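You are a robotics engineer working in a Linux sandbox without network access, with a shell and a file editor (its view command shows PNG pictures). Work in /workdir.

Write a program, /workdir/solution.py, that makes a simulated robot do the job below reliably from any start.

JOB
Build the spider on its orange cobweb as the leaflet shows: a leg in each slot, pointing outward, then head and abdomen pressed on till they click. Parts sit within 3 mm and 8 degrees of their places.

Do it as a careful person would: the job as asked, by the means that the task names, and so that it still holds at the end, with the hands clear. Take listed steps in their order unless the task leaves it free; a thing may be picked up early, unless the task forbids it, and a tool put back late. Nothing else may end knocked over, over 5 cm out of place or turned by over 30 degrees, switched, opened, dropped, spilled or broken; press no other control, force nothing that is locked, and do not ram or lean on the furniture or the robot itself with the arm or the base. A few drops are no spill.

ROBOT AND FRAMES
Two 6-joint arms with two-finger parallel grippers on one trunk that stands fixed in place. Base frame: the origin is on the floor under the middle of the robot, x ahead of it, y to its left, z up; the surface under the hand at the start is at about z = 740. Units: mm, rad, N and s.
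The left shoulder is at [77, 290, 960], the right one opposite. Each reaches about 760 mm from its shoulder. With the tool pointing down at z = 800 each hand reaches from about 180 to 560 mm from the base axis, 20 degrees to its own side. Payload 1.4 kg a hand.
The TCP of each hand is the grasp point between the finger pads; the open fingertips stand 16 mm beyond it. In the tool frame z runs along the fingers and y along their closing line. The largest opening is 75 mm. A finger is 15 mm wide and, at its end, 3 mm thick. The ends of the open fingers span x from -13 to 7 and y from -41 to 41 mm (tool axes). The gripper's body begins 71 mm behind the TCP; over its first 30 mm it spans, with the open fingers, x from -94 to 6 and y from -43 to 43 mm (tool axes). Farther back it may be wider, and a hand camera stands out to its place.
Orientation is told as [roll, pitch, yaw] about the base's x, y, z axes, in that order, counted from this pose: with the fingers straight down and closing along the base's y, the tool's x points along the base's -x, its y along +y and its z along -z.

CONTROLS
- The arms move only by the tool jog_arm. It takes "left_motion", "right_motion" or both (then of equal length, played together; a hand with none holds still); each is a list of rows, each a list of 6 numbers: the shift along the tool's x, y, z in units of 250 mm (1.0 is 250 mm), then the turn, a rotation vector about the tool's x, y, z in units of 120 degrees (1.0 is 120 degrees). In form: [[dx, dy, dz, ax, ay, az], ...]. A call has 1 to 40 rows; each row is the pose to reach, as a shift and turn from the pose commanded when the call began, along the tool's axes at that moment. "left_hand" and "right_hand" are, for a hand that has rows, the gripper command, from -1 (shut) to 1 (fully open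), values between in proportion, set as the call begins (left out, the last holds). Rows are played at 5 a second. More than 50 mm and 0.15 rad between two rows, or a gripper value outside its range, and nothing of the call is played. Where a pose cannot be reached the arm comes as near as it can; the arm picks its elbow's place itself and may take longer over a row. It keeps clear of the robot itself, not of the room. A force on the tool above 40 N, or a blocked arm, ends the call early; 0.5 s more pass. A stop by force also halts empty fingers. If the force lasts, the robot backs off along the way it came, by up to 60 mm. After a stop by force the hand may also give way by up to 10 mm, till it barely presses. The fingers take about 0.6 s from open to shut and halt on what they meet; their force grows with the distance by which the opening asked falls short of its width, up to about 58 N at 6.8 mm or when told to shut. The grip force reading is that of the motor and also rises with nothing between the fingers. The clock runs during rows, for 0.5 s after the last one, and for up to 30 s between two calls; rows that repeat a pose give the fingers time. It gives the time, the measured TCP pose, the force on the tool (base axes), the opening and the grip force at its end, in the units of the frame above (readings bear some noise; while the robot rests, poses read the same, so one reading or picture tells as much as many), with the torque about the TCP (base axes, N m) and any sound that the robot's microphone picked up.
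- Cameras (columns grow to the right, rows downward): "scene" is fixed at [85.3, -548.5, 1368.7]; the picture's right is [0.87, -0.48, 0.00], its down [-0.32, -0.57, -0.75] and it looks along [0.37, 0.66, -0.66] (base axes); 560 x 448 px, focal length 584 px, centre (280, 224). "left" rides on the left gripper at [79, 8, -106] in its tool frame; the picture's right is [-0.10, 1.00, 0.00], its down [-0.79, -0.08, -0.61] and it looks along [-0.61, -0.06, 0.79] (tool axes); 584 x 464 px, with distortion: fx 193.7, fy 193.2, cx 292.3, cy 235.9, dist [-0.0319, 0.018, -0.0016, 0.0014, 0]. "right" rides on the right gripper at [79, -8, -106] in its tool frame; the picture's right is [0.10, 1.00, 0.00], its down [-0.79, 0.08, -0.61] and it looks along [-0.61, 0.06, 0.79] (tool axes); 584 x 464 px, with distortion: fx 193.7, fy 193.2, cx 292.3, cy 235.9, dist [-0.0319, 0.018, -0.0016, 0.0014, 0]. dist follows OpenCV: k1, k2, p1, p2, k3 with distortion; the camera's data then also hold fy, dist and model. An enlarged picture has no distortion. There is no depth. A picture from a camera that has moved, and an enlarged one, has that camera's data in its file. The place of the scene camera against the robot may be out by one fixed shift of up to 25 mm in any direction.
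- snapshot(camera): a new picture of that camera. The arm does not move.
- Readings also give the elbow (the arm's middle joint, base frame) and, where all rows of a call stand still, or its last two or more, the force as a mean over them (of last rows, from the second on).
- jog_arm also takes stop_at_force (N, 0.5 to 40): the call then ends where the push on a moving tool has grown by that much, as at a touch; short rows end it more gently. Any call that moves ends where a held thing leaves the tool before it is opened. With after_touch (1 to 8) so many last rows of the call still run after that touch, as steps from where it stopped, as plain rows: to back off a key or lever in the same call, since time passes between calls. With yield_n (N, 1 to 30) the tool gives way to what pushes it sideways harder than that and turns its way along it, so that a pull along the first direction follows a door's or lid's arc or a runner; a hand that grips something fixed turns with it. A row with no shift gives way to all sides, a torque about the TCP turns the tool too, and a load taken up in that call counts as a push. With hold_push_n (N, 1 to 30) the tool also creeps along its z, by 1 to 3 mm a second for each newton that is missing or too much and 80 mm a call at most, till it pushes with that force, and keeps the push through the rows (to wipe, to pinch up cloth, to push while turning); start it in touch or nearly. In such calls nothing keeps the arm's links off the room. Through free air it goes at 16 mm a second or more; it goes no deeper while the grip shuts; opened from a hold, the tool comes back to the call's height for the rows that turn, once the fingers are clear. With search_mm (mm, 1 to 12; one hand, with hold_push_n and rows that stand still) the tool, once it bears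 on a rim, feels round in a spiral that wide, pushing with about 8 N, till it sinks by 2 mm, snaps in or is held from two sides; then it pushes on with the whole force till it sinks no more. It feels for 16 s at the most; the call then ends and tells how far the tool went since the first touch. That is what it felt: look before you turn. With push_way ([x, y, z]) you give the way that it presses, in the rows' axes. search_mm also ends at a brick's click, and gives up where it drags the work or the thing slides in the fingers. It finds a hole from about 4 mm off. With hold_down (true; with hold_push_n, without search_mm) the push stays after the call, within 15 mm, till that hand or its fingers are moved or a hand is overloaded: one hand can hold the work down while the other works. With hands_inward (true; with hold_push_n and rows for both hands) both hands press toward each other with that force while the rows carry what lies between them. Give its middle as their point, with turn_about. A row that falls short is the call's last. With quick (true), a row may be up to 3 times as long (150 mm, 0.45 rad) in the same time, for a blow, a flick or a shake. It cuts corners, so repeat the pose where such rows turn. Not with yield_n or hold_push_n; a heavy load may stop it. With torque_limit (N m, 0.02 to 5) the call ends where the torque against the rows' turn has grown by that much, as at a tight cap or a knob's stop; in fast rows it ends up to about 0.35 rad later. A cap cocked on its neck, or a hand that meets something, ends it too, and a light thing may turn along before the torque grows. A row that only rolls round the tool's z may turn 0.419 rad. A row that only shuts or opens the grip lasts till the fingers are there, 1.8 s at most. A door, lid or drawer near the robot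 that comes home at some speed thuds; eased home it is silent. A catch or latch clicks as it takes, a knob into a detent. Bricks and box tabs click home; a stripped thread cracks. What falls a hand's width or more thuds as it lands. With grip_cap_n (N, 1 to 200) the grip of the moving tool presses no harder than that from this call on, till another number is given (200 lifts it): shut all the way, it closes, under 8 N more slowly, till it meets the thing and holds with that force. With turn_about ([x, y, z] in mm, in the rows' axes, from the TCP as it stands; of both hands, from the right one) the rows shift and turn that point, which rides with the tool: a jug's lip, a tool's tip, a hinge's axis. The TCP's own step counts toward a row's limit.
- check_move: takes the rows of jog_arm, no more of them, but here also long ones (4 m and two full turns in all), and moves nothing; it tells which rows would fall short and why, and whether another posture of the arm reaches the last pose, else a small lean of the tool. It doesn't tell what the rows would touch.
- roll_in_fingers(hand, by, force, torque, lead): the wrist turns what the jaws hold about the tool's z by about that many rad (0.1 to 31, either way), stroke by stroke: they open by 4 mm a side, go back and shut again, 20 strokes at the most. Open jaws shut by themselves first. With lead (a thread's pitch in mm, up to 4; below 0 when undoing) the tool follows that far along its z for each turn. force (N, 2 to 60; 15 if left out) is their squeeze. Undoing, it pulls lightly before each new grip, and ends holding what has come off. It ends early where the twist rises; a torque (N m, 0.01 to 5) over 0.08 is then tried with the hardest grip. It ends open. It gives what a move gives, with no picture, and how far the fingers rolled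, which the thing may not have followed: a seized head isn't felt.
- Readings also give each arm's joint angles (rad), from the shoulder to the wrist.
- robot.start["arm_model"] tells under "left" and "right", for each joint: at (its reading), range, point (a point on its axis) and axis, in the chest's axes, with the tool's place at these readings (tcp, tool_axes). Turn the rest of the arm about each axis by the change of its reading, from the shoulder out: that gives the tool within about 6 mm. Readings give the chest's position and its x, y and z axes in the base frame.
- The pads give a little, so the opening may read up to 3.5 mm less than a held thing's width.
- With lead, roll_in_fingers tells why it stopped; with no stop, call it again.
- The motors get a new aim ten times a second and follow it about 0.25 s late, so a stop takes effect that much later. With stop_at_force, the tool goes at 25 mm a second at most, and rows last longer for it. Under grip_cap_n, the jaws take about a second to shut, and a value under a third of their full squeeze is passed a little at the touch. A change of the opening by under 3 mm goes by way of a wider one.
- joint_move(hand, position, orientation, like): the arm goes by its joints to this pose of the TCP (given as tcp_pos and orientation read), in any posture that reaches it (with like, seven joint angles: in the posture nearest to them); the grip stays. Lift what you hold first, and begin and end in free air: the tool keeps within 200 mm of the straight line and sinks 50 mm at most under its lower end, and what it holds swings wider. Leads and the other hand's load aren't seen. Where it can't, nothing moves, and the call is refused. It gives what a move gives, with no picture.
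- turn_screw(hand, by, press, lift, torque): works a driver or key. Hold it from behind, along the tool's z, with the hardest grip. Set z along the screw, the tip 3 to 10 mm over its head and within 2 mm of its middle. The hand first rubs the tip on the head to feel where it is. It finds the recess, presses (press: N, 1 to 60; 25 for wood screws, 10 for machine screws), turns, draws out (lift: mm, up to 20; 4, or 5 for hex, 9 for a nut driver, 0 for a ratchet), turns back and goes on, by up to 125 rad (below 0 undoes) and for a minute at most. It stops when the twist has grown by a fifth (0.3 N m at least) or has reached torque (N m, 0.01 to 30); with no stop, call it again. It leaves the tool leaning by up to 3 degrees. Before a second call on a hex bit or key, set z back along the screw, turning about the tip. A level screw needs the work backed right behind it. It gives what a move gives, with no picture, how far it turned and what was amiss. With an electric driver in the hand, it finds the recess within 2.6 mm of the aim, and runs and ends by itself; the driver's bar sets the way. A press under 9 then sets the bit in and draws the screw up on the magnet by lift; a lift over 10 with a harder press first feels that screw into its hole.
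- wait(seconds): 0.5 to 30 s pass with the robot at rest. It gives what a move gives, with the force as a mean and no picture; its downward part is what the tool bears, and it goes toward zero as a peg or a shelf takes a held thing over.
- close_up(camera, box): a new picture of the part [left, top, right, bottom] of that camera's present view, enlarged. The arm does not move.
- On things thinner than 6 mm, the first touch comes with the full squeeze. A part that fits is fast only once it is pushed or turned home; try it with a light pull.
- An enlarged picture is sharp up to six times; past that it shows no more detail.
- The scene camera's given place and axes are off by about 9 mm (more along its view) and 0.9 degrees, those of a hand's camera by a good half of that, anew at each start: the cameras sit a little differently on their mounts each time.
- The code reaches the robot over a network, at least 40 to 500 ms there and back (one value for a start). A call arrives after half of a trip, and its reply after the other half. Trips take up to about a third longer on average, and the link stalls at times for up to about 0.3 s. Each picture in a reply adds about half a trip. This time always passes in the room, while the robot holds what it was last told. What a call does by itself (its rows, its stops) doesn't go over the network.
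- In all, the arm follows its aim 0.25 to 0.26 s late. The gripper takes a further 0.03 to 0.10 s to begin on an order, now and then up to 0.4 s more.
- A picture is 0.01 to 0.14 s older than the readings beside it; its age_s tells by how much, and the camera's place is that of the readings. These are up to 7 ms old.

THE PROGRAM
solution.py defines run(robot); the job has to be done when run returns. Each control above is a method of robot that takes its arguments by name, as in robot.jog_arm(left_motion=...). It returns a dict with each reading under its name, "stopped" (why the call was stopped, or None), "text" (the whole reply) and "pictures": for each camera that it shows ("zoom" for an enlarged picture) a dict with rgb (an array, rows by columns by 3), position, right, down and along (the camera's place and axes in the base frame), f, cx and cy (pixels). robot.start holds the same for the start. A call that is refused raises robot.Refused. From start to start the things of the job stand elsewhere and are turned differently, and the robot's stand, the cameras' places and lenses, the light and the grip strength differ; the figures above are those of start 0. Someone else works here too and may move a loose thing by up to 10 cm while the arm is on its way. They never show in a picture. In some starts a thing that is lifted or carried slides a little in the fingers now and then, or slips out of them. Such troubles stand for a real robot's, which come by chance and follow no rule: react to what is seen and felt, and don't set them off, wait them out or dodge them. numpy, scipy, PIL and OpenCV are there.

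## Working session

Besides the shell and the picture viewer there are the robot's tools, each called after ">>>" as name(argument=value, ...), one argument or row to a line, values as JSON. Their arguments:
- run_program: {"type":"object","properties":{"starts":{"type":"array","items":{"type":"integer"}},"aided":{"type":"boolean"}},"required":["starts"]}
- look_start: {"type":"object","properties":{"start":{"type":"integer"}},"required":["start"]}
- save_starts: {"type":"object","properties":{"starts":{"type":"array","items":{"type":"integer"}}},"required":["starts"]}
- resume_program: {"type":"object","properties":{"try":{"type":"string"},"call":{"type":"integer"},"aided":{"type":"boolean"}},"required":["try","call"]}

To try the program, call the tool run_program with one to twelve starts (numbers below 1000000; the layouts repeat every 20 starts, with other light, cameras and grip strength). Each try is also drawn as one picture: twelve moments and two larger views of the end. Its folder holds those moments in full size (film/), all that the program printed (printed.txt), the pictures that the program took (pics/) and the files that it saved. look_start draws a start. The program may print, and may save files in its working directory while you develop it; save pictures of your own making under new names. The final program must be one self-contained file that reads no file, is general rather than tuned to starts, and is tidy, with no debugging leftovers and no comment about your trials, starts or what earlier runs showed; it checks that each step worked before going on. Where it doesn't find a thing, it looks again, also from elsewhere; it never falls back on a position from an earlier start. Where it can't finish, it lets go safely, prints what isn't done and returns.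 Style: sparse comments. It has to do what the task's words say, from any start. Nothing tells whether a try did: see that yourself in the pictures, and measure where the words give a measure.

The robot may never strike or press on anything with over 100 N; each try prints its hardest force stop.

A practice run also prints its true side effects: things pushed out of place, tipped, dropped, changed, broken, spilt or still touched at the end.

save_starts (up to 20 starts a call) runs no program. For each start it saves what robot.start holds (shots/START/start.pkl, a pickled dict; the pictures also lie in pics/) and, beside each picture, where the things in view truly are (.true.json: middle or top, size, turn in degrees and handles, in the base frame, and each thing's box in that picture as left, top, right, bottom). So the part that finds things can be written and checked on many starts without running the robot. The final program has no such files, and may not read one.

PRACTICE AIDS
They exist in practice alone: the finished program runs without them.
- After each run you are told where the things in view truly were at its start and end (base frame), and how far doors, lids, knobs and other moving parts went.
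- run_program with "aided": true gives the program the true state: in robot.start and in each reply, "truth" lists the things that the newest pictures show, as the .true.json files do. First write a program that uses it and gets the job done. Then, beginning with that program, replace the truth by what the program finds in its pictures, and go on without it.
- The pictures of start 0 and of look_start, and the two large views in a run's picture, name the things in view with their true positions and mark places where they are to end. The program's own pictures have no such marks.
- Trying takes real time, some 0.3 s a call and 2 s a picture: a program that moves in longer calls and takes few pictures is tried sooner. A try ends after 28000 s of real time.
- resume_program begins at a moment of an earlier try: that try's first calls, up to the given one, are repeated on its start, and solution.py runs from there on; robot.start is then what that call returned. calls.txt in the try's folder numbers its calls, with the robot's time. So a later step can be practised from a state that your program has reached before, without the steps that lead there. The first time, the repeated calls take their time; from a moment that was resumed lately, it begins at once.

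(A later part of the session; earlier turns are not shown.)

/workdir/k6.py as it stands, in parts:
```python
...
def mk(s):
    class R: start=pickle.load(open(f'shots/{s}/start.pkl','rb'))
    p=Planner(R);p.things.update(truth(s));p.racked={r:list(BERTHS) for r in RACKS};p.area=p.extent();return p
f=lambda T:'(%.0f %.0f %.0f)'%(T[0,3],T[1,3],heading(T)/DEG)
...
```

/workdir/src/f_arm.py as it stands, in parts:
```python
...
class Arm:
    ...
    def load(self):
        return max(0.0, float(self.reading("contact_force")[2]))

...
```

```bash
cd /workdir; cat src/a_geom.py src/e_chain.py src/f_arm.py src/g_look.py; cat k6.py
```

```text
import itertools

import cv2
import numpy as np
from scipy.ndimage import gaussian_filter, gaussian_filter1d, map_coordinates
from scipy.optimize import linear_sum_assignment
from scipy.spatial import cKDTree
from scipy.spatial.transform import Rotation

TABLE = 740.0
HANDS = ("left", "right")
DOWN = np.diag([-1.0, 1.0, -1.0])
DEG = np.pi / 180
EX, EY, EZ = np.eye(3)


# ---------------------------------------------------------------- geometry

def rot(v):
    return cv2.Rodrigues(np.asarray(v, float))[0]


def rotvec(R):
    return Rotation.from_matrix(R[:3, :3]).as_rotvec()


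def pose(p=(0, 0, 0), R=None):
    T = np.eye(4)
    T[:3, 3] = p
    if R is not None:
        T[:3, :3] = R
    return T


def flat(x, y, yaw, z=TABLE):
    return pose((x, y, z), rot(EZ * yaw))


def inv(T):
    return pose(-T[:3, :3].T @ T[:3, 3], T[:3, :3].T)


def apply(T, X):
    return np.asarray(X, float) @ T[:3, :3].T + T[:3, 3]


def twist(v):
    return pose(v[:3], rot(v[3:]))


def untwist(T):
    return np.r_[T[:3, 3], rotvec(T)]


def shifted(T, d):
    return pose(d) @ T


def backed(T, mm):
    return T @ pose(-mm * EZ)


def heading(T):
    return np.arctan2(T[1, 0] - T[0, 1], T[0, 0] + T[1, 1])


def tilt(T):
    return np.arccos(np.clip(T[2, 2], -1, 1))


def levelled(T, z=TABLE):
    return flat(T[0, 3], T[1, 3], heading(T), z)


def wrap(a):
    return (a + np.pi) % (2 * np.pi) - np.pi


def unit(v):
    return v / (np.linalg.norm(v, axis=-1, keepdims=True) + 1e-12)


def norm(v):
    return float(np.linalg.norm(v))


def facing(yaw, lean=0.0):
    """Tool axes with the hand camera looking along yaw and the fingers leaning that way."""
    return rot(EZ * yaw) @ rot(-EY * lean) @ DOWN


def ramp(x, a, b):
    return np.clip((x - a) / (b - a), 0, 1)


def spread(mm, deg):
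    return np.r_[np.broadcast_to(mm, 3), np.broadcast_to(deg, 3) * DEG].astype(float)



# ---------------------------------------------------------------- kinematics

class Chain:
    """Closed form of one arm: swing, shoulder, elbow, wrist, side and roll."""

    def __init__(self, model, chest):
        point = np.array(model["point"], float) + chest
        axis = unit(np.array(model["axis"][6], float))
        hub = point[6] + axis * ((point[5] - point[6]) @ axis)
        upper, fore = point[3] - point[1], point[4] - point[3]
        self.base = np.r_[point[0, :2], point[1, 2]]
        self.offset = norm(point[1] - self.base)
        self.upper, self.fore, self.link = norm(upper), norm(fore), norm(hub - point[4])
        self.hub = np.array(model["tool_axes"], float) @ (hub - np.array(model["tcp"]) - chest)
        crook = model["at"][3] - np.arccos(unit(upper) @ unit(fore))
        span = np.array(model["range"], float)
        self.range = np.array([(-2.0, 2.0), span[1], (-1.0, span[3, 1] - crook), span[4] + crook,
                               span[5] - np.pi / 2, span[6]])

    def tool(self, q):
        T = pose(self.base, rot(EZ * q[0])) @ pose(self.offset * EX, rot(EY * q[1]))
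        T = T @ pose(self.upper * EZ, rot(EY * q[2])) @ pose(self.fore * EZ, rot(EY * q[3]))
        return T @ pose(self.link * EZ, rot(EX * q[4]) @ rot(EZ * q[5])) @ pose(-self.hub)

    def solve(self, T):
        """Joint angles for any number of poses, and the reach to spare before the arm gets unsteady (in 100 mm)."""
        hub = T[..., :3, 3] + T[..., :3, :3] @ self.hub - self.base
        swing = np.arctan2(hub[..., 1], hub[..., 0])
        c, s = np.cos(swing)[..., None], np.sin(swing)[..., None]
        out, across = c * T[..., 0, :3] + s * T[..., 1, :3], c * T[..., 1, :3] - s * T[..., 0, :3]
        pitch = np.arctan2(out[..., 2], T[..., 2, 2]) % (2 * np.pi)
        r = np.hypot(hub[..., 0], hub[..., 1]) - self.offset - self.link * np.sin(pitch)
        z = hub[..., 2] - self.link * np.cos(pitch)
        far = np.hypot(r, z)
        elbow = np.arccos(np.clip((far ** 2 - self.upper ** 2 - self.fore ** 2) / (2 * self.upper * self.fore), -1, 1))
        shoulder = np.arctan2(r, z) - np.arctan2(self.fore * np.sin(elbow), self.upper + self.fore * np.cos(elbow))
        q = np.stack([swing, shoulder, elbow, pitch - shoulder - elbow, -np.arcsin(np.clip(across[..., 2], -1, 1)),
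                      np.arctan2(across[..., 0], across[..., 1])], -1)
        return q, (self.upper + self.fore - far - 5) / 100

    def room(self, T, slack=0.0):
        q, reach = self.solve(T)
        q = q - slack
        return np.minimum(np.minimum(q - self.range[:, 0], self.range[:, 1] - q).min(-1), reach)

    def offset_by(self, T, dq):
        q = self.solve(T)[0]
        return self.tool(q + dq) @ inv(self.tool(q)) @ T


# ---------------------------------------------------------------- one arm with its camera

ROW = np.r_[np.full(3, 250.0), np.full(3, 120 * DEG)]
CRUISE = TABLE + 140


class Trouble(Exception):
    """A step did not go as it should."""


class Lost(Trouble):
    """A thing was not found, even after looking from everywhere."""


class Link:
    """The robot, with its latest readings and a count of the clicks heard."""

    def __init__(self, robot):
        self.robot, self.readings, self.clicks = robot, dict(robot.start), 0

    def call(self, control, **arguments):
        try:
            reply = getattr(self.robot, control)(**arguments)
        except self.robot.Refused as refusal:
            raise Trouble(f"{control} was refused: {refusal}") from refusal
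        self.readings.update(reply)
        self.clicks += any(word in str(reply.get("heard")) for word in ("snap", "click"))
        return reply


class Arm:
    def __init__(self, link, name):
        start = link.readings
        self.link, self.name, self.side = link, name, 1 if name == "left" else -1
        self.chain = Chain(start["arm_model"][name], np.array(start["chest position"], float))
        self.offsets, self.gain, self.calibrated = np.zeros(6), np.ones(3), False
        self.lens = View(start["pictures"][name])
        self.mount = inv(self.read) @ camera_pose(start["pictures"][name])
        self.command, self.doubt = self.read, 0.25
        self.clasped, self.shunned = None, []

    def reading(self, key):
        return np.array(self.link.readings[f"{self.name}_{key}"], float)

    @property
    def read(self):
        return pose(self.reading("tcp_pos"), Rotation.from_euler("xyz", self.reading("orientation")).as_matrix() @ DOWN)

    @property
    def tool(self):
        return self.chain.offset_by(self.read, self.offsets)

    @property
    def aim(self):
        return self.chain.offset_by(self.command, self.offsets)

    @property
    def camera(self):
        return self.tool @ self.mount

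    @property
    def width(self):
        return float(self.reading("width"))

    @property
    def load(self):
        return max(0.0, float(self.reading("contact_force")[2]))

    @property
    def emptied(self):
        return self.clasped is not None and self.width < self.clasped - 3

    def room(self, T):
        room = self.chain.room(T, self.offsets)
        for S in self.shunned:
            near = np.linalg.norm(T[..., :2, 3] - S[:2, 3], axis=-1) < 25
            alike = (T[..., :3, :3] * S[:3, :3]).sum((-1, -2)) > 2.96
            room = np.where(near & alike, np.minimum(room, 0.04), room)
        return room

    def eased(self, T, room=0.1):
        """T, tipped as little as needed to be within easy reach."""
        axis = rot(EZ * self.chain.solve(T)[0][0])[:, 1]
        tips = [pose(T[:3, 3], rot(axis * a * DEG) @ T[:3, :3]) for a in sorted(range(-40, 41, 2), key=abs)]
        return tips[int(np.argmax(np.minimum(self.room(np.array(tips)), room)))]

    def line(self, A, B, step):
        """Poses from A to B: straight, but drawn in where that would overstretch the arm."""
        (a, b), ends = self.chain.solve(np.array([A, B]))
        n = int(max(1, np.ceil(norm(B[:3, 3] - A[:3, 3]) / step), np.ceil(np.abs(b - a)[[0, 4, 5]].sum() / 0.11),
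                    np.ceil(abs((b - a)[1:4].sum()) / 0.06)))
        path = []
        for t in np.arange(1, n + 1) / n:
            T = pose(A[:3, 3] + t * (B[:3, 3] - A[:3, 3]), self.chain.tool(a + t * (b - a))[:3, :3])
            q, reach = self.chain.solve(T)
            lack = min(0.12, ends[0] + t * (ends[1] - ends[0])) - reach
            path.append(shifted(T, -105 * max(0.0, lack) * rot(EZ * q[0])[:, 0]))
        return path

    def play(self, poses, opening=None, **options):
        goal, poses = poses[-1], [self.chain.offset_by(T, -self.offsets) for T in poses]
        options[self.name + "_motion"] = [(untwist(inv(self.command) @ T) / ROW).tolist() for T in poses]
        if opening is not None:
            options[self.name + "_hand"], self.clasped = float(np.clip(opening / 37.5 - 1, -1, 1)), None
        reply = self.link.call("jog_arm", **options)
        lag = untwist(inv(poses[-1]) @ self.read)
        # The commanded pose is not reported, so it is kept track of here.
        if "push_way" in options and not reply["stopped"]:
            way = np.array(options["push_way"])
            self.command, self.doubt = poses[-1] @ pose(way * (lag[:3] @ way + 2 + 0.42 * self.load)), 0.5
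        elif reply["stopped"] or norm(lag / spread(7, 2.5)) > 1:
            self.command, self.doubt = self.read, 0.5
        else:
            self.command, self.doubt = poses[-1] @ twist(self.doubt * lag), max(0.25, 0.75 * self.doubt)
        if self.emptied:
            raise Trouble(f"the {self.name} hand lost what it held")
        if reply["stopped"] or ("push_way" not in options and norm(lag / spread(16, 6)) > 1):
            self.shunned.append(goal)
            raise Trouble(f"the {self.name} arm fell short: {reply['stopped'] or 'out of reach'}")

    def move(self, *goals, step=25.0, opening=None):
        """Goes through the goals in free air."""
        path = [self.aim]
        for T in goals:
            path += self.line(path[-1], T, step)
        for k in range(1, len(path), 39):
            piece = path[k:k + 39]
            self.play(piece + piece[-1:], opening)
            opening = None

    def press(self, force, rows):
        """Sinks till it bears on something with that force."""
        self.play([self.aim] * rows, hold_push_n=force, push_way=(self.aim[:3, :3].T @ -EZ).tolist())

    def let_go(self, opening):
        """Stops pressing, then opens."""
        self.play([shifted(self.tool, 0.25 * self.load * EZ)] * 2)
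        self.grip(opening)

    def rise(self, mm):
        self.move(shifted(self.aim, min(mm, 25) * EZ), self.eased(shifted(self.aim, mm * EZ), 0.08), step=8)

    def overhead(self, T):
        return self.eased(shifted(T, EZ * max(0.0, CRUISE - T[2, 3])))

    def travel(self, T, opening=None):
        """Up and across to above T."""
        if opening is not None and abs(opening - self.width) < 1:
            opening = None
        self.move(self.overhead(self.aim), self.overhead(T), opening=opening)

    def lower(self, *goals, step=10.0):
        self.move(*goals, step=step)
        if self.load > 12 and self.tool[2, 3] > goals[-1][2, 3] + 4:
            raise Trouble(f"the {self.name} hand met something on its way down")

    def hover(self, T, height):
        self.lower(self.eased(shifted(T, height * EZ)), step=12)

    def park(self):
        T = pose((250, 390 * self.side, 960), facing(0))
        if norm(self.tool[:3, 3] - T[:3, 3]) > 60:
            self.move(self.overhead(self.aim), self.eased(T), step=35)

    def vantage(self, target, offset):
        """A pose with the camera about offset from target, and target clear of the fingers."""
        for back in range(0, 300, 15):
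            eye = target + offset - back * EX
            yaw = 0.6 * np.arctan2(*(eye - self.chain.base)[1::-1])
            ahead = (target - eye) @ rot(EZ * yaw)
            R = facing(yaw, np.arctan2(ahead[0], -ahead[2]) - 9 * DEG)
            T = pose(eye - R @ self.mount[:3, 3], R)
            if self.room(T) > 0.08:
                break
        return T

    def grip(self, opening):
        self.play([self.aim] * 4, opening)

    def picture(self, at=None, radius=0.0, masked=True):
        """The whole view, or an enlargement round the point at."""
        if at is None:
            pic = self.link.call("snapshot", camera=self.name)["pictures"][self.name]
        else:
            p = apply(inv(self.camera), at)
            size = np.array([self.lens.w, self.lens.h])
            half = size / 2 * np.clip(2 * radius * self.lens.f[0] * norm(p) / max(p[2], 20) ** 2 / size[1], 1 / 6, 0.9)
            middle = np.clip(self.lens.project(p), half + 1, size - half - 1)
            box = [int(round(v)) for v in np.r_[middle - half, middle + half]]
            pic = self.link.call("close_up", camera=self.name, box=box)["pictures"]["zoom"]
        view = View(pic, self.gain)
        if masked:
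            view.mask = self.own_shape(view)
        return view

    def own_shape(self, view):
        mask = np.zeros((view.h, view.w), np.uint8)
        finger = np.stack([FINGER_NEAR, FINGER_NEAR * [1, 0, 1], FINGER_FAR], 1)
        pieces = [V for i in range(3) for V in both_fingers(finger[i:i + 2].reshape(-1, 3), self.width + 0.6)]
        for V in pieces + [lattice((-94, 8), (-58, 58), (-60, -104)), lattice((-80, -8), (-34, 34), (-100, -135))]:
            uv = np.clip(view.project(apply(inv(self.mount), V)), -3000, 3000)
            cv2.fillConvexPoly(mask, cv2.convexHull(np.round(uv).astype(np.int32)), 1)
        return cv2.dilate(mask, np.ones((5, 5), np.uint8))

    def calibrate(self):
        """Finds where the camera really sits from the outline of the open fingers."""
        view = self.picture(apply(self.tool, (7, 0, -4)), 47, masked=False)
        model, T, way = finger_model(self.width), inv(self.mount), unit(self.mount[:3, 3])
        guesses = [search(view, model, T @ pose(d * way), spread(8, 0.4), 16, keep=3).T for d in (-12, -6, 0, 6, 12)]
        r = max((fit(view, model, S, spread(6, 0.4), T) for S in guesses), key=lambda r: r.hits)
        if r.share > 0.55:
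            self.mount, self.calibrated = inv(r.T), True


class Chart:
    """Where things stand. Sightings of the web and the racks also teach the arms their joint offsets."""

    MARKS = ("web", "rack0", "rack1")

    def __init__(self, arms):
        self.arms, self.things = arms, {}
        self.cov = np.diag(np.r_[np.tile(np.array([0.8, 1.5, 2, 2.5, 2, 3]) * DEG, 2), np.ones(9)] ** 2)

    def index(self, name):
        return 12 + 3 * self.MARKS.index(name) + np.arange(3)

    def put(self, name, T):
        self.things[name] = T if name == "stray" else levelled(T)
        if name in self.MARKS:
            self.loosen(name, 60, 20)

    def loosen(self, name, mm, deg):
        k = self.index(name)
        self.cov[k, k] += spread(mm, deg)[[0, 1, 5]] ** 2

    def sighted(self, arm, name, r):
        seen = arm.camera @ r.T
        if name not in self.things:
            self.put(name, seen)

        def gap(A, B):
            return np.r_[A[:3, 3] - B[:3, 3], rotvec(A[:3, :3] @ B[:3, :3].T)]

        joints = 6 * self.arms.index(arm) + np.arange(6)
        self.cov[joints, joints] += (0.12 * DEG) ** 2
        H = np.zeros((6, len(self.cov)))
        for k, dq in zip(joints, np.eye(6) * 1e-4):
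            H[:, k] = gap(seen, arm.chain.offset_by(arm.read, arm.offsets + dq) @ arm.mount @ r.T) / 1e-4
        H[[0, 1, 5], self.index(name)] = 1
        turn, lever = np.kron(np.eye(2), seen[:3, :3]), np.eye(6)
        lever[:3, 3:] = np.cross(np.eye(3), seen[:3, 3] - arm.tool[:3, 3]).T
        noise = turn @ r.cov @ turn.T + lever @ np.diag(spread(1.2, 0.3) ** 2) @ lever.T
        surprise = gap(seen, self.things[name])
        if name == "web" and surprise @ np.linalg.solve(H @ self.cov @ H.T + noise, surprise) > 30:
            self.loosen(name, 30, 10)
        K = self.cov @ H.T @ np.linalg.inv(H @ self.cov @ H.T + noise)
        x = K @ surprise
        self.cov = self.cov - K @ H @ self.cov
        for k, a in enumerate(self.arms):
            a.offsets = a.offsets + x[6 * k:6 * k + 6]
        for mark in set(self.MARKS) & set(self.things):
            T, d = self.things[mark], x[self.index(mark)]
            self.things[mark] = flat(T[0, 3] + d[0], T[1, 3] + d[1], heading(T) + d[2])


# ---------------------------------------------------------------- looking for the kit

RACKS = ("rack0", "rack1")
PARTS = ("head", "abdomen")
# x, y, z of the left hand, its heading and its lean in degrees; the right hand mirrors them.
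LOOKOUTS = ((285, 125, 1050, -12, 20), (300, 140, 990, -10, 0), (400, 110, 980, -10, 22), (420, 170, 960, -80, 10),
            (330, 230, 970, -25, 10))


class Scout:
    def __init__(self, robot):
        self.link = Link(robot)
        self.arms = [Arm(self.link, name) for name in HANDS]
        self.chart = Chart(self.arms)
        self.things = self.chart.things
        self.racked = {}

    def balance(self, arm, view):
        """Takes the camera's colour cast from the palest things in its view."""
        c = view.rgb[(view.mask == 0) & (bright(view.rgb) < 250)]
        white = np.median(c[c.min(1) >= np.percentile(c.min(1), 88)], 0)
        arm.gain = arm.gain * np.array([1.07, 1.0, 0.94]) * white.mean() / white

    def find_web(self, arm, view):
        for T in spot_web(view, arm.camera):
            r = fit(view, web_outline, T, spread(25, 4), reaches=pixels(view, T, (22, 14, 8, 4)))
            if r.share < 0.25 or not on_table(arm.camera, r, 70):
                continue
            near = arm.picture((arm.camera @ r.T)[:3, 3], 112)
            r = settle_web(near, r.T, spread(25, 4))
            T = post_side(near, r.T)
            if r.share > 0.4 and r.hits > 100 and T is not None and on_table(arm.camera, r, 45):
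                self.chart.sighted(arm, "web", fit(near, web_and_slots, T, spread(25, 4), reaches=(3, 3)))
                return True
        return False

    def find_racks(self, arm, view):
        model, sigma = rack_model(BERTHS), spread(15, (2, 2, 6))
        for T in spot_racks(view, arm.camera):
            free = [n for n in RACKS if n not in self.things]
            middle = apply(arm.camera @ T, 20 * EX + 25 * EZ)
            if not free or any(norm(middle[:2] - self.things[n][:2, 3]) < 110 for n in RACKS if n not in free):
                continue
            near = arm.picture(middle, 110)
            guesses = [T @ pose(y * EY) for y in (0, -42, 42)]
            r = max((search(near, model, S, sigma, 14, (0, -4, 4), enough=0.6) for S in guesses), key=lambda r: r.hits)
            r = fit(near, model, r.T, sigma, reaches=(5, 3, 3))
            filled = [colour_at(near, r.T, LEG_SPINE[8:] + y * EY, lambda c: ramp(bright(c), 130, 100)) for y in BERTHS]
            if r.share > 0.4 and on_table(arm.camera, r) and all(len(f) > 8 and f.mean() > 0.6 for f in filled):
                self.chart.sighted(arm, free[0], r)
                self.racked[free[0]] = list(BERTHS)

    def find_part(self, arm, view, name):
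        sigma = spread((20, 20, 4), (1, 1, 20))
        for T in (spot_head if name == "head" else spot_abdomen)(view, arm.camera):
            p = (arm.camera @ T)[:3, 3]
            if any(norm(p[:2] - S[:2, 3]) < (90 if n == "web" else 30) for n, S in self.things.items()):
                continue
            if settle_part(view, name, T, sigma).share < 0.3:
                continue
            r = settle_part(arm.picture(p + 15 * EZ, 55), name, T, sigma)
            if r.share > 0.45 and on_table(arm.camera, r, 12):
                self.chart.put(name, arm.camera @ r.T)
                return

    def survey(self, wanted):
        """Looks from one place after another till all that is wanted is on the chart."""
        for x, y, z, yaw, lean in LOOKOUTS:
            for arm in self.arms:
                if all(n in self.things for n in wanted) and all(a.calibrated for a in self.arms):
                    return
                self.make_way(arm)
                T = pose((x, y * arm.side, z), facing(yaw * arm.side * DEG, lean * DEG))
                fresh = not arm.calibrated
                arm.move(arm.overhead(arm.aim), arm.eased(T), step=35, opening=75 if fresh else None)
                if fresh:
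                    arm.calibrate()
                    if not arm.calibrated:
                        continue
                view = arm.picture()
                if fresh:
                    self.balance(arm, view)
                    view.rgb *= np.float32(arm.gain)
                if fresh or "web" not in self.things:
                    self.find_web(arm, view)
                if not all(n in self.things for n in RACKS):
                    self.find_racks(arm, view)
                for name in PARTS:
                    if name in wanted and name not in self.things:
                        self.find_part(arm, view, name)
        missing = [n for n in wanted if n not in self.things]
        if missing:
            raise Lost("could not find: " + ", ".join(missing))

    def make_way(self, arm):
        for other in self.arms:
            if other is not arm:
                other.park()
from dev import *
import pickle,time,sys
exec(lib('a','b','c','d','e','f','g','h'))
def truth(s):
    D={}
    for c in ('scene','left','right'):
        for t in json.load(open(f'/workdir/shots/{s}/pics/000_{c}.true.json'))['things']:
            D.setdefault(t['name'],set()).add((t['centre'][0],t['centre'][1],t['yaw']))
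    L=sorted(D['spider leg']);ys=sorted({l[1] for l in L});x0=L[0][0]
    th={n:flat(*list(D[k])[0][:2],list(D[k])[0][2]*DEG) for n,k in (('web','cobweb stand'),('head','spider head'),('abdomen','spider abdomen'))}
    th['rack0']=flat(x0+63,ys[1]-30,90*DEG);th['rack1']=flat(x0+63,ys[0]+30,-90*DEG);return th
def mk(s):
    class R: start=pickle.load(open(f'shots/{s}/start.pkl','rb'))
    p=Planner(R);p.things.update(truth(s));p.racked={r:list(BERTHS) for r in RACKS};p.area=p.extent();return p
f=lambda T:'(%.0f %.0f %.0f)'%(T[0,3],T[1,3],heading(T)/DEG)
if __name__=='__main__':
  for s in range(20):
    p=mk(s);t=time.time();w=p.things['web'];g=p.stand_place();o=[s,f(w),'%.2f'%p.worth(w)]
    if g is not w:
        o+=['->',f(g),'%.2f'%p.worth(g)]
        for n in PARTS:
            if p.in_lane(n,g): T=p.aside(n,g);o+=[n[:4],f(p.things[n]),f(T)];p.things[n]=T
        o+=['carry %.2f'%np.minimum(p.merit('web',w,p.space('web'),16),p.merit('web',g,p.space('web'),12)).max()]
        p.things['web']=g
    p.filled=list(range(8));p.racked={r:[] for r in RACKS}
    for n in PARTS:
        m=p.merit(n,p.things[n],p.space(n),16,p.seat_merit(n,g)).max();o+=[n[0]+'%.2f'%m]
        if m<FAIR:
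            try: T=p.aside(n,g);o+=['regrasp',f(p.things[n]),f(T)];p.things[n]=T;o+=['%.2f'%p.merit(n,p.things[n],p.space(n),16,p.seat_merit(n,g)).max()]
            except Trouble as e:o+=[e]
        del p.things[n];p.fitted.append(n)
    print(*o,'%.1fs'%(time.time()-t))
```

```bash
cd /workdir; sed -n 1,140p src/c_models.py; cat src/z_debug.py; cat final.py; cat ev.sh
```

```text
# ---------------------------------------------------------------- the kit's parts (mm, origin on the table)

PLATE, DISC, NECK, PEG = 4.0, 23.75, 31.3, 40.5
POST_Y, POST = 62.0, 15.6
SLOT_R = 25.0
SLOTS = np.radians([230, 198, 166, 134, -50, -18, 14, 46])


def circle(r, z, n=48, phase=0.0):
    a = phase + 2 * np.pi * np.arange(n) / n
    return np.c_[r * np.cos(a), r * np.sin(a), np.full(n, float(z))]


def ring_marks(r, z, kind, n=48):
    u = circle(1, 0, n)
    return marks(circle(r, z, n), np.cross(EZ, u), u, kind)


def polygon(V, kind, gap, trim=1.0):
    return [segment(a, b, np.cross(b - a, EZ), kind, gap, trim) for a, b in zip(V, np.roll(V, -1, 0))]


def chosen(group, ok):
    return group[0][ok], group[1][ok], group[2][ok], group[3]


def behind_body(X, eye):
    hidden = np.zeros(len(X), bool)
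    for y, r, top in ((0, 36, DISC), (0, 17.5, NECK), (0, 8, PEG), (POST_Y, 13.5, POST), (POST_Y, 8, POST + 9)):
        a = X[:, :2] - [0, y]
        d = (eye[:2] - X[:, :2]) * np.clip((top - X[:, 2]) / (eye[2] - X[:, 2]), 0, 1)[:, None]
        s = np.clip(-(a * d).sum(1) / ((d * d).sum(1) + 1e-9), 0, 1)
        hidden |= (np.linalg.norm(a + s[:, None] * d, axis=1) < r) & (X[:, 2] < top - 1)
    return hidden


def web_threads():
    groups, sag = [], 1 - np.array([0, 0.116, 0.169, 0.169, 0.116, 0])
    for a in (15 + 30 * np.arange(12)) * DEG:
        u = np.array([np.cos(a), np.sin(a), 0])
        r = (np.arange(3, 7)[:, None] + [0.3, 0.55, 0.75]).reshape(-1, 1) * 94 / 7
        groups.append(marks(r * u + PLATE * EZ, u, np.cross(EZ, u), "thread"))
        b = a + np.arange(6) * 6 * DEG
        for r in np.arange(3, 8) * 94 / 7:
            V = np.c_[r * sag * np.cos(b), r * sag * np.sin(b), np.full(6, PLATE)]
            d = unit(np.diff(V, axis=0))
            groups.append(marks((V[1:] + V[:-1]) / 2, d, np.cross(EZ, d), "thread"))
    return merged(groups)[0]


THREADS = web_threads()
RIM = merged(polygon(circle(100, PLATE, 12, 15 * DEG), "orange", 8, 5))[0]
SLOT_RIMS = merged([g for a in SLOTS for g in polygon(
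    np.array([[-5.3, -3.3, DISC], [5.3, -3.3, DISC], [5.3, 3.3, DISC], [-5.3, 3.3, DISC]]) @ rot(EZ * a).T
    + SLOT_R * rot(EZ * a)[:, 0], "any", 2.5)])[0]


def disc_edge(eye):
    g = ring_marks(34.2, DISC, "purple")
    return chosen(g, ((eye - g[0]) * g[2]).sum(1) < 0)


def web_outline(eye):
    return [ring_marks(98.3, PLATE - 1, "orange", 90), disc_edge(eye)]


def web_model(eye):
    far = chosen(RIM, ((eye - RIM[0]) * RIM[2]).sum(1) < 0)
    return [chosen(g, ~behind_body(g[0], eye)) for g in (THREADS, far)] + [disc_edge(eye)]


def web_and_slots(eye):
    return web_model(eye) + [chosen(SLOT_RIMS, ~behind_body(SLOT_RIMS[0], eye))]


def screened(model, X):
    """The model less what lies behind the points X."""
    def visible(eye):
        screen = cKDTree(unit(X - eye))
        return [chosen(g, screen.query(unit(g[0] - eye))[0] > 2.5 / norm(eye)) for g in model(eye)]
    return visible if len(X) else model


def silhouette(V, eye, kind, n):
    """Outline of the convex body with the corners V."""
    v = unit(V.mean(0) - eye)
    e = unit(np.cross(v, [0.3, 1, 0.1]))
    P = (V - eye) @ np.c_[e, np.cross(v, e)] / ((V - eye) @ v)[:, None]
    rim = cv2.convexHull((P * 1000).astype(np.float32), returnPoints=False).ravel()
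    angle = np.arctan2(P[rim, 1], P[rim, 0])
    X = np.stack([np.interp(np.arange(n) * 2 * np.pi / n, angle, c, period=2 * np.pi) for c in V[rim].T], 1)
    Y = (X - eye) / ((X - eye) @ v)[:, None]
    along = unit(np.roll(Y, -1, 0) - np.roll(Y, 1, 0))
    return marks(X, along, np.cross(along, v), kind)


def box_edges(low, high, eye, kind, crease, gap):
    corner, groups = np.array([low, high], float), []
    for i, j, k in ((0, 1, 2), (1, 2, 0), (2, 0, 1)):
        for s, t in itertools.product((0, 1), repeat=2):
            ends = corner.copy()
            ends[:, j], ends[:, k] = corner[s, j], corner[t, k]
            m, n = np.eye(3)[j] * (2 * s - 1), np.eye(3)[k] * (2 * t - 1)
            v = unit(eye - ends.mean(0))
            if (m @ v) * (n @ v) < 0:
                groups.append(segment(*ends, m + n, kind, gap, 1.0))
            elif crease and min(m @ v, n @ v) > 0.1:
                groups.append(segment(*ends, m + n, crease, gap, 1.0))
    return groups


def box_depth(X, low, high):
    return np.maximum(np.subtract(low, X), X - np.asarray(high)).max(-1)


# A leg's origin lies under its tab, level with its foot; x points outward.
TAB = (-4.84, -3.0, 8.5), (4.84, 3.0, 26.7)
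HIP, KNEE, ANKLE, FOOT = np.array([[3.3, 0, 23.8], [30.2, 0, 59.4], [54.0, 0, 29.3], [61.7, 0, 2.2]])
LIMBS = ((HIP, KNEE, (3.95, 3.95), (4.25, 4.25)), (KNEE, ANKLE, (4.36, 3.08), (4.0, 4.0)),
         (ANKLE, FOOT, (3.14, 2.35), (3.94, 3.01)))
LEG_MIDDLE = np.array([30.0, 0, 32])
RACK = (-9.05, -77.9, 0.0), (9.05, 77.9, 18.5)
BERTHS = (-63.0, -21.0, 21.0, 63.0)
ROUNDING = 2.5


def leg_depth(X):
    d = box_depth(X, *TAB)
    for a, b, radius, half in LIMBS:
        Y = X * [1, 0, 1] - a
        t = np.clip(Y @ (b - a) / ((b - a) @ (b - a)), 0, 1)
        u = np.linalg.norm(Y - t[..., None] * (b - a), axis=-1) - np.interp(t, (0, 1), radius)
        w = np.abs(X[..., 1]) - np.interp(t, (0, 1), half)
        d = np.minimum(d, np.hypot(np.maximum(u + ROUNDING, 0), np.maximum(w + ROUNDING, 0)) - ROUNDING)
    return d


def limb_skin(m, radius, half):
    flat_part = (np.reshape(radius, (-1, 1)) - ROUNDING) * m * [1, 0, 1] / np.sqrt(1.003 - m[:, 1:2] ** 2)


# ---- development hooks
import pickle as _pk, time as _tm, traceback as _tb
np.set_printoptions(precision=2, suppress=True, linewidth=170)
LOG = []
_call = Link.call
def _logged(self, control, **a):
    try:
        r = _call(self, control, **a)
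    except Exception as e:
        LOG.append((control, a, e.__class__.__name__ + ':' + str(e))); raise
    LOG.append((control, a, {k: ({c: {x: y for x, y in p.items() if x != 'rgb'} for c, p in v.items()} if k == 'pictures' else v) for k, v in r.items()}))
    return r
Link.call = _logged
SAID = []
def say(*a):
    SAID.append(' '.join(str(x) for x in ('#%d' % len(LOG),) + a))
    if ECHO: print(SAID[-1])
ECHO = False
def fmt(T): return '(%.1f %.1f %.1f y%.1f t%.1f)' % (T[0, 3], T[1, 3], T[2, 3] - TABLE, heading(T) / DEG, tilt(T) / DEG)
def guarded(f):
    def run(robot):
        t = _tm.process_time()
        try: f(robot)
        except Exception as e: SAID.append(_tb.format_exc()); print('#%d' % len(LOG), 'EXC', repr(e)[:200])
        finally:
            if type(robot).__name__ != 'Replay': open('said.txt', 'w').write('\n'.join(SAID) + '\n'); _pk.dump(({k: v for k, v in robot.start.items() if k != 'pictures'}, LOG), open('log.pkl', 'wb'))
            print('calls', len(LOG), 'pics', sum(c[0] in ('snapshot', 'close_up') for c in LOG), 'cpu %.0f' % (_tm.process_time() - t))
    return run
def extra(o): return ' | '.join(l.replace('the force on the tool changed by as much as was asked; the commanded pose now lies on the row','')[:130] for l in o['text'].split('\n') if l.strip() and not l.startswith(('left_', 'right_', 'chest', 'time_s', 'left joints', 'right joints')))
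import glob,re,ast,builtins
head='''"""Builds the spider on its cobweb stand: eight legs into their slots, then head and abdomen till they click.

The hand cameras find the kit, and outline models fitted to enlarged pictures give each pose. Every sighting of the
stand or a rack also corrects the arms' joint readings. The job runs as a loop of checked steps: after a setback the
hands are lifted clear, whatever went astray is looked for again, and the work goes on from there.
"""

'''
tail='''

def run(robot):
    builder = Builder(robot)
    builder.build()
    undone = builder.undone()
    print("Not done: " + ", ".join(undone) if undone else "The spider is built.")
'''
src=''.join(open(f).read() for f in sorted(glob.glob('/workdir/src/[a-w]_*.py')))
src='\n'.join(l for l in src.split('\n') if not l.strip().startswith('say('))
src=head+src.strip('\n')+'\n'+tail
src=re.sub(r'\n{2,}(# -{20})',r'\n\n\n\1',src)
src=re.sub(r'\n{4,}','\n\n\n',src)
tree=ast.parse(src)
open('/workdir/solution.py','w').write(src)
loads={n.id for n in ast.walk(tree) if isinstance(n,ast.Name) and isinstance(n.ctx,ast.Load)}|{n.attr for n in ast.walk(tree) if isinstance(n,ast.Attribute) and isinstance(n.ctx,ast.Load)}
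defs={n.name for n in ast.walk(tree) if isinstance(n,(ast.FunctionDef,ast.ClassDef))}|{n.id for n in ast.walk(tree) if isinstance(n,ast.Name) and isinstance(n.ctx,ast.Store)}|{n.attr for n in ast.walk(tree) if isinstance(n,ast.Attribute) and isinstance(n.ctx,ast.Store)}|{(a.asname or a.name) for n in ast.walk(tree) if isinstance(n,(ast.Import,ast.ImportFrom)) for a in n.names}
args={a.arg for a in ast.walk(tree) if isinstance(a,ast.arg)}|{n.name for n in ast.walk(tree) if isinstance(n,ast.ExceptHandler)}
print('never read:',sorted(defs-loads))
print('undefined:',sorted({n.id for n in ast.walk(tree) if isinstance(n,ast.Name)}-defs-args-set(dir(builtins))))
for f in ast.walk(tree):
    if isinstance(f,ast.FunctionDef):
        st={n.id for n in ast.walk(f) if isinstance(n,ast.Name) and isinstance(n.ctx,ast.Store)}|{a.arg for a in f.args.args}
        un=st-{n.id for n in ast.walk(f) if isinstance(n,ast.Name) and isinstance(n.ctx,ast.Load)}-{'_','self'}
        if un: print('unused in',f.name,un)
L=src.split('\n');print(len(L),'lines; over 120:',sum(len(l)>120 for l in L),'max',max(map(len,L)))
#!/bin/sh
# ev.sh RUN a b : events
grep -vE "^#[0-9]+ (rack|web 0.[6-9]|web 1|leg shows|aimed|inspect|LEG|held)" $1/said.txt | awk -F'[# ]' -v a=${2:-0} -v b=${3:-9999} '$2>=a && $2<=b' | sed -E 's/([0-9]\.[0-9]{2})[0-9]+/\1/g; s/ +/ /g' | cut -c1-110
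```

```bash
cd /workdir; cat > k8.py <<'EOF'
from k6 import *
for s in range(20):
    p=mk(s);print(s,*[n+f(T) for n,T in p.things.items()],p.area.round().tolist())
EOF
python3 k8.py; ls runs | tail -15; cat w19.py; sed -n 140,281p src/c_models.py
```

```text
0 web(388 -3 -93) head(263 145 0) abdomen(223 -85 91) rack0(401 124 90) rack1(401 -160 -90) [[191.0, -226.0], [488.0, 190.0]]
1 web(449 -23 -85) head(603 5 117) abdomen(282 -8 138) rack0(451 124 90) rack1(451 -160 -90) [[241.0, -226.0], [626.0, 190.0]]
2 web(380 -22 -92) head(217 -222 11) abdomen(552 -10 122) rack0(401 124 90) rack1(401 -160 -90) [[191.0, -245.0], [581.0, 190.0]]
3 web(519 -20 89) head(306 127 -130) abdomen(312 -52 -46) rack0(451 124 90) rack1(451 -160 -90) [[241.0, -226.0], [619.0, 190.0]]
4 web(519 -22 -86) head(373 24 -95) abdomen(352 -88 -47) rack0(501 124 90) rack1(501 -160 -90) [[291.0, -226.0], [619.0, 190.0]]
5 web(423 80 87) head(293 250 -29) abdomen(301 -103 -32) rack0(451 224 90) rack1(451 -60 -90) [[241.0, -132.0], [529.0, 290.0]]
6 web(502 -20 -87) head(336 -21 -61) abdomen(357 156 -131) rack0(501 124 90) rack1(501 -160 -90) [[291.0, -226.0], [602.0, 190.0]]
7 web(525 -34 91) head(315 35 124) abdomen(329 -79 -38) rack0(501 124 90) rack1(501 -160 -90) [[291.0, -226.0], [625.0, 190.0]]
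8 web(550 30 1) head(329 -214 174) abdomen(378 30 116) rack0(501 174 90) rack1(501 -110 -90) [[291.0, -237.0], [650.0, 240.0]]
9 web(490 -26 -86) head(332 80 -114) abdomen(320 -13 -134) rack0(501 124 90) rack1(501 -160 -90) [[291.0, -226.0], [590.0, 190.0]]
10 web(527 -19 13) head(350 -29 -42) abdomen(348 -205 21) rack0(501 124 90) rack1(501 -160 -90) [[291.0, -235.0], [627.0, 190.0]]
11 web(490 49 -92) head(332 225 127) abdomen(313 -113 -118) rack0(501 174 90) rack1(501 -110 -90) [[283.0, -176.0], [590.0, 248.0]]
12 web(370 23 -91) head(481 189 -124) abdomen(498 -206 -17) rack0(351 174 90) rack1(351 -110 -90) [[141.0, -237.0], [523.0, 240.0]]
13 web(481 -24 -97) head(316 47 72) abdomen(366 -187 -110) rack0(501 124 90) rack1(501 -160 -90) [[291.0, -226.0], [581.0, 190.0]]
14 web(501 50 -89) head(363 136 -90) abdomen(319 -60 -101) rack0(501 174 90) rack1(501 -110 -90) [[288.0, -176.0], [601.0, 240.0]]
15 web(476 -7 -87) head(291 86 9) abdomen(318 -40 169) rack0(501 124 90) rack1(501 -160 -90) [[268.0, -226.0], [579.0, 190.0]]
16 web(526 36 10) head(342 85 58) abdomen(283 -119 1) rack0(451 174 90) rack1(451 -110 -90) [[241.0, -176.0], [626.0, 240.0]]
17 web(388 0 -90) head(232 93 -40) abdomen(525 -197 156) rack0(401 124 90) rack1(401 -160 -90) [[191.0, -227.0], [551.0, 190.0]]
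18 web(444 23 -101) head(257 -135 89) abdomen(276 -4 -135) rack0(401 174 90) rack1(401 -110 -90) [[191.0, -176.0], [544.0, 240.0]]
19 web(453 34 -93) head(259 57 -28) abdomen(319 -181 -54) rack0(451 174 90) rack1(451 -110 -90) [[236.0, -208.0], [553.0, 240.0]]
030_start67
032_start30
032_start34
033_start69
033_start70
033_start71
033_start72
033_start73
033_start74
033_start75
033_start76
033_start77
033_start78
033_start79
033_start80
import glob,re,sys
import numpy as np
nums=lambda s:[float(x) for x in re.findall(r'-?\d+\.\d*(?:e-?\d+)?',s)]
for run in sorted(sum((glob.glob('runs/%s_*'%a) for a in sys.argv[1:]),[])):
    try: said=open(run+'/said.txt').read().split('\n')
    except: continue
    out=[];cur=None;legs=[]
    for l in said:
        w=l.split()
        if len(w)<2: continue
        if w[1] in('LEG','PART','CARRY'): cur=dict(k=w[0],what=w[1] if w[1]=='LEG' else w[2],d=[],ih=[],ev=[],sh=1);legs.append(cur)
        if cur is None: continue
        if w[1]=='DOWN': cur['d'].append(round(nums(l)[2],1))
        if w[1]=='in': cur['ih'].append((nums(l)[0],round(float(np.linalg.norm(nums(l)[1:4])),1),round(float(np.linalg.norm(nums(l)[4:7])),1)))
        if w[1]=='TROUBLE': cur['ev'].append(' '.join(w[2:])[:40])
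        if w[1]=='CHECK': cur['sh']=nums(l)[0];cur['chk']=np.round(nums(l)[1:],1)
    for c in legs:
        leg=c['what']=='LEG'
        odd=len(c['d'])>1 or c['ev'] or c['sh']<0.45 or any(s<0.6 or m>(1.2 if leg else 2.8) or a>4 for s,m,a in c['ih']) or (leg and c['d'] and abs(c['d'][-1])>1.8)
        if odd: print(run[5:8],run[14:],c['k'],c['what'],c['d'],c['ih'],c['ev'],c['sh'] if c['sh']<1 else '')
    flat_part = (np.reshape(radius, (-1, 1)) - ROUNDING) * m * [1, 0, 1] / np.sqrt(1.003 - m[:, 1:2] ** 2)
    return flat_part + (np.reshape(half, (-1, 1)) - ROUNDING) * np.tanh(m[:, 1:2] * 20) * EY + ROUNDING * m


def in_sight(group, eye, depth, start=0.0):
    X = group[0]
    line = X[:, None] + np.arange(start, 70, 2.0)[None, :, None] * unit(eye - X)[:, None]
    return chosen(group, depth(line).min(1) > -0.3)


def leg_model(eye):
    groups = box_edges(*TAB, eye, "black", None, 1.1)
    t = np.linspace(0.15, 0.85, 12)
    for a, b, radius, half in LIMBS:
        C = a + t[:, None] * (b - a)
        m = unit(np.cross(b - a, eye - C))
        for s in (m, -m):
            skin = limb_skin(s, np.interp(t, (0, 1), radius), np.interp(t, (0, 1), half))
            groups.append(marks(C + skin, unit(b - a), s, "black"))
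    for c, radius, half in ((KNEE, 5.77, 4.42), (FOOT, 2.35, 3.01)):
        v = unit(eye - c)
        e = unit(np.cross(v, EY + 0.01))
        m = circle(1, 0, 16)[:, :2] @ [e, np.cross(v, e)]
        groups.append(marks(c + limb_skin(m, radius, half), np.cross(v, m), m, "black"))
    return [in_sight(merged(groups)[0], eye, leg_depth, -70)]


def tab_model(eye):
    return [in_sight(merged(box_edges(*TAB, eye, "any", "any", 0.7))[0], eye, leg_depth, 1.0)]


def rack_model(berths):
    def model(eye):
        groups = box_edges(*RACK, eye, "wood", "wood", 3.3)
        for y in berths:
            X, along, out, kind = leg_model(eye - y * EY)[0]
            groups.append(in_sight((X + y * EY, along, out, kind), eye, lambda Y: box_depth(Y, *RACK)))
        return merged(groups)
    return model


# Head and abdomen face their -y.
QUARTER = np.linspace(0, 1.5, 16)
HEAD = np.vstack([circle(23.3, 0, 64)]
                 + [circle(23.3 * np.cos(a) ** 1.17, 12.5 + 14.5 * np.sin(a) ** 1.17, 64) for a in QUARTER])
BALL = np.vstack([circle(np.cos(a), np.sin(a), 64) for a in np.r_[-QUARTER, QUARTER]])
BELLY, BELLY_Z = np.array([25.0, 31.0, 22.46]), 19.54
ABDOMEN = BALL * BELLY + BELLY_Z * EZ


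def head_eye(side, azimuth, r, z, rise, radius, height):
    turn = rot(EZ * (side * azimuth - 90) * DEG)
    R = turn @ rot(EY * (90 - rise) * DEG)
    return (BALL[BALL[:, 2] >= 0][::3] * [radius, radius, height]) @ R.T + turn @ [r, 0, z], R[:, 2]


def belly_spot(y, half_x, half_y):
    S = circle(1, 0, 20) * [half_x, half_y, 0] + y * EY
    S[:, 2] = BELLY[2] * np.sqrt(1 - ((S / BELLY) ** 2).sum(1))
    n = unit(S.mean(0) / BELLY ** 2)
    return S + BELLY_Z * EZ + 0.45 * n, n


EYES = [head_eye(s, *size) for s in (1, -1)
        for size in ((22.3, 21.57, 16.6, 41, 5.12, 3.33), (50.6, 20.12, 18.75, 49, 2.86, 2.19))]
SPOTS = [belly_spot(*s) for s in ((-16.2, 4.35, 2.59), (-5.0, 6.97, 4.49), (8.09, 8.77, 5.78), (20.24, 5.75, 3.18))]


def head_model(eye, kind="dusky"):
    eyes = [silhouette(V, eye, "lime", 20) for V, n in EYES if n @ unit(eye - V[0]) > 0.15]
    return merged([silhouette(HEAD, eye, kind, 90)] + eyes)


def abdomen_model(eye, kind="black"):
    spots = [marks(S, np.roll(S, 1, 0) - np.roll(S, -1, 0), S - S.mean(0), "orange")
             for S, n in SPOTS if n @ unit(eye - S[0]) > 0.25]
    return merged([silhouette(ABDOMEN, eye, kind, 100)] + spots)


# One finger in the tool's axes, y counted from its inner face: the edge toward the camera and the far edge.
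FINGER_NEAR = np.array([[6.8, 2.63, 15.66], [7.17, 7.52, -12.83], [7.48, 18.67, -40.0], [7.7, 28.0, -62.0]])
FINGER_FAR = np.array([[-4.9, -0.07, 14.04], [-22.2, 0.38, -4.97], [-52.4, 2.47, -40.0], [-90.0, 4.0, -62.0]])
FINGER_FLANK = np.array([[-8.0, 1.5, 13.5], [-46.0, 1.5, -28.0]])


def both_fingers(V, width):
    return [(V + width / 2 * EY) * [1, s, 1] for s in (1, -1)]


def finger_model(width):
    groups = []
    for s, near, far in zip((1, -1), both_fingers(FINGER_NEAR, width), both_fingers(FINGER_FAR, width)):
        groups += [segment(near[i], near[i + 1], s * EY, "black", 2, 1.5) for i in (0, 1)]
        groups += [segment(far[i], far[i + 1], -s * EY, "black", 2, 1.0) for i in (0, 1)]
        tip = near[0] + np.linspace(0.4, 0.6, 9)[:, None] * [-1.64, -2.63 * s, 0.34]
        groups.append(marks(tip, EY, EZ + EX, "black"))
    groups = merged(groups)
    return lambda eye: groups


def finger_side(width, side):
    """The finger on that side of the hand, seen from outside."""
    near, far = (both_fingers(V, width)[int(side < 0)] for V in (FINGER_NEAR, FINGER_FLANK))
    groups = merged([segment(near[i], near[i + 1], EX, "black", 1.5, 2) for i in (0, 1)] + [segment(*far, -EX, "black", 1.2)])
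    return lambda eye: groups


def leg_ends(eye):
    """What shows of a held leg from the side."""
    g = leg_model(eye)[0]
    return [chosen(g, (g[0][:, 0] > 33) | (g[0][:, 2] < 21))]


# ---------------------------------------------------------------- bulk, for keeping clear

def beads(V, gap):
    return np.vstack([np.linspace(a, b, int(norm(b - a) / gap) + 2) for a, b in zip(V[:-1], V[1:])])


def lattice(x, y, z):
    return np.array(list(itertools.product(x, y, z)), float)


def hand_bulk(width):
    edges = (FINGER_NEAR, FINGER_NEAR * [1, 0, 1], FINGER_FAR, FINGER_FAR + 3 * EY, (FINGER_NEAR + FINGER_FAR) / 2)
    fingers = both_fingers(np.vstack([beads(V, 6) for V in edges]), width)
    body = lattice(np.linspace(-94, 6, 6), np.linspace(-50, 50, 6), (-68, -101))
    camera = lattice((35, 65, 100), (-28, 0, 28), (-88, -125))
    return np.vstack(fingers + [body, camera, circle(36, -170, 12) - 43 * EX])


LEG_SPINE = beads(np.array([[0, 0, 12], [0, 0, 22], HIP, KNEE, ANKLE, FOOT]), 4)
LEG_BULK = np.vstack([LEG_SPINE + 4.3 * d for d in (EX, -EX, EY, -EY, EZ)] + [KNEE + 5.8 * BALL[::97]])
RACK_BULK = lattice((-9, 0, 9), np.linspace(-78, 78, 32), (9, 18.5))
BULK = {
    "web": np.vstack([circle(r, PLATE, 2 * r // 3) for r in range(40, 101, 10)]
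                     + [circle(34, 14), circle(34, DISC), circle(26, DISC), circle(17, NECK, 24), circle(7, PEG, 8),
                        circle(12, POST, 16) + POST_Y * EY, circle(7, POST + 9, 8) + POST_Y * EY]),
    "head": HEAD[::5],
    "abdomen": ABDOMEN[::5],
    "stray": LEG_BULK,
}
```

```bash
cd /workdir; d=$(ls -d runs/033_*80*); echo $d; ls $d; ./ev.sh $d | grep -vE "DOWN|MORE|INTO|in hand" | head -60; python3 - <<'EOF'
import json
t=json.load(open('/workdir/shots/0/pics/000_scene.true.json'))
for x in t['things']: print(x)
EOF
```

```text
runs/033_start80
calls.txt
film
film.png
log.pkl
pics
printed.txt
said.txt
solution.py
#63 web(387.7 -3.9 0.0 y-93.8 t0.0) rack0(402.3 121.6 0.0 y89.4 t0.0) rack1(401.5 -160.7 0.0 y-90.4 t0.0) head
#231 PART head right 0.66 30
#234 head 0.81 122 [-6.09 -4.24 1.77 0.69 0.78 -2.4 ]
#249 PRESS 18 [-2.82 -0.5 -1.75 -0.01 0.87 -0.12] [-5.9 -6.5 19.9] True
#253 CHECK 0.76 [ 0.21 0.22 1.44 0.33 -0.25 0.23]
#253 CARRY abdomen right (222.3 -84.6 0.0 y90.9 t0.0) (261.3 -127.1 0.0 y170.9 t0.0) 10
#256 abdomen 0.92 165 [-2.62 1.39 -1.09 0.63 0.24 0.01]
#263 set down (261.7 -126.6 -1.2 y170.8 t0.1) 8.2 47.9
#267 abdomen 0.78 139 [-0.31 0.12 -0.42 1.31 -0.2 0.27]
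#267 PART abdomen left 0.95 10
#271 abdomen 0.00 0 [0. 0. 0. 0. 0. 0.]
#271 TROUBLE the abdomen is not where it was 
#276 TROUBLE found no free place for the abdomen 
#276 TROUBLE found no free place for the abdomen 
#276 TROUBLE found no free place for the abdomen 
#276 TROUBLE found no free place for the abdomen 
#276 TROUBLE found no free place for the abdomen 
#276 TROUBLE found no free place for the abdomen 
#276 TROUBLE found no free place for the abdomen 
#276 TROUBLE found no free place for the abdomen 
#276 TROUBLE found no free place for the abdomen 
#276 TROUBLE found no free place for the abdomen 
#276 TROUBLE found no free place for the abdomen 
#276 TROUBLE found no free place for the abdomen 
#276 TROUBLE found no free place for the abdomen 
#276 TROUBLE found no free place for the abdomen 
#276 TROUBLE found no free place for the abdomen 
#276 TROUBLE found no free place for the abdomen 
#276 TROUBLE found no free place for the abdomen 
#276 TROUBLE found no free place for the abdomen 
{'name': 'cobweb stand', 'centre': [388.0, -3.0, 760.0], 'size': [194.0, 194.0, 41.0], 'yaw': -93.0, 'tilt': 0, 'foot_top_z': [740.0, 781.0], 'box': [225, 231, 355, 325]}
{'name': 'spider leg', 'centre': [338.0, 154.0, 772.0], 'size': [70.0, 8.0, 64.0], 'yaw': 90.0, 'tilt': 0, 'foot_top_z': [740.0, 805.0], 'box': [218, 211, 228, 232]}
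{'name': 'spider leg', 'centre': [380.0, 154.0, 772.0], 'size': [70.0, 8.0, 64.0], 'yaw': 90.0, 'tilt': 0, 'foot_top_z': [740.0, 805.0], 'box': [231, 188, 251, 224]}
{'name': 'spider leg', 'centre': [422.0, 154.0, 772.0], 'size': [70.0, 8.0, 64.0], 'yaw': 90.0, 'tilt': 0, 'foot_top_z': [740.0, 805.0], 'box': [253, 181, 274, 216]}
{'name': 'spider leg', 'centre': [464.0, 154.0, 772.0], 'size': [70.0, 8.0, 64.0], 'yaw': 90.0, 'tilt': 0, 'foot_top_z': [740.0, 805.0], 'box': [274, 194, 296, 208]}
{'name': 'spider leg', 'centre': [338.0, -190.0, 772.0], 'size': [70.0, 8.0, 64.0], 'yaw': -90.0, 'tilt': 0, 'foot_top_z': [740.0, 805.0], 'box': [314, 345, 347, 399]}
{'name': 'spider leg', 'centre': [380.0, -190.0, 772.0], 'size': [70.0, 8.0, 64.0], 'yaw': -90.0, 'tilt': 0, 'foot_top_z': [740.0, 805.0], 'box': [341, 331, 375, 385]}
{'name': 'spider leg', 'centre': [422.0, -190.0, 772.0], 'size': [70.0, 8.0, 64.0], 'yaw': -90.0, 'tilt': 0, 'foot_top_z': [740.0, 805.0], 'box': [367, 319, 402, 371]}
{'name': 'spider leg', 'centre': [464.0, -190.0, 772.0], 'size': [70.0, 8.0, 64.0], 'yaw': -90.0, 'tilt': 0, 'foot_top_z': [740.0, 805.0], 'box': [392, 306, 427, 358]}
{'name': 'spider head', 'centre': [263.0, 145.0, 753.0], 'size': [47.0, 47.0, 27.0], 'yaw': 0.0, 'tilt': 0, 'foot_top_z': [740.0, 767.0]}
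{'name': 'spider abdomen', 'centre': [223.0, -85.0, 761.0], 'size': [50.0, 62.0, 42.0], 'yaw': 91.0, 'tilt': 0, 'foot_top_z': [740.0, 782.0], 'box': [190, 328, 236, 368]}
{'name': 'backbone', 'centre': [351.0, -338.0, 758.0], 'size': [20.0, 20.0, 36.0], 'yaw': -70.0, 'tilt': 0, 'foot_top_z': [740.0, 776.0]}
{'name': 'leg bone', 'centre': [464.0, -331.0, 767.0], 'size': [64.0, 8.0, 54.0], 'yaw': 180.0, 'tilt': 0, 'foot_top_z': [740.0, 794.0], 'box': [462, 385, 515, 435]}
{'name': 'ribcage', 'centre': [271.0, -358.0, 765.0], 'size': [83.0, 33.0, 51.0], 'yaw': -98.0, 'tilt': 0, 'foot_top_z': [740.0, 791.0]}
{'name': 'leg bone', 'centre': [464.0, -369.0, 767.0], 'size': [64.0, 8.0, 54.0], 'yaw': 180.0, 'tilt': 0, 'foot_top_z': [740.0, 794.0], 'box': [496, 410, 540, 448]}
{'name': 'grinning skull', 'centre': [352.0, -428.0, 773.0], 'size': [40.0, 52.0, 66.0], 'yaw': -105.0, 'tilt': 0, 'foot_top_z': [740.0, 806.0]}
```

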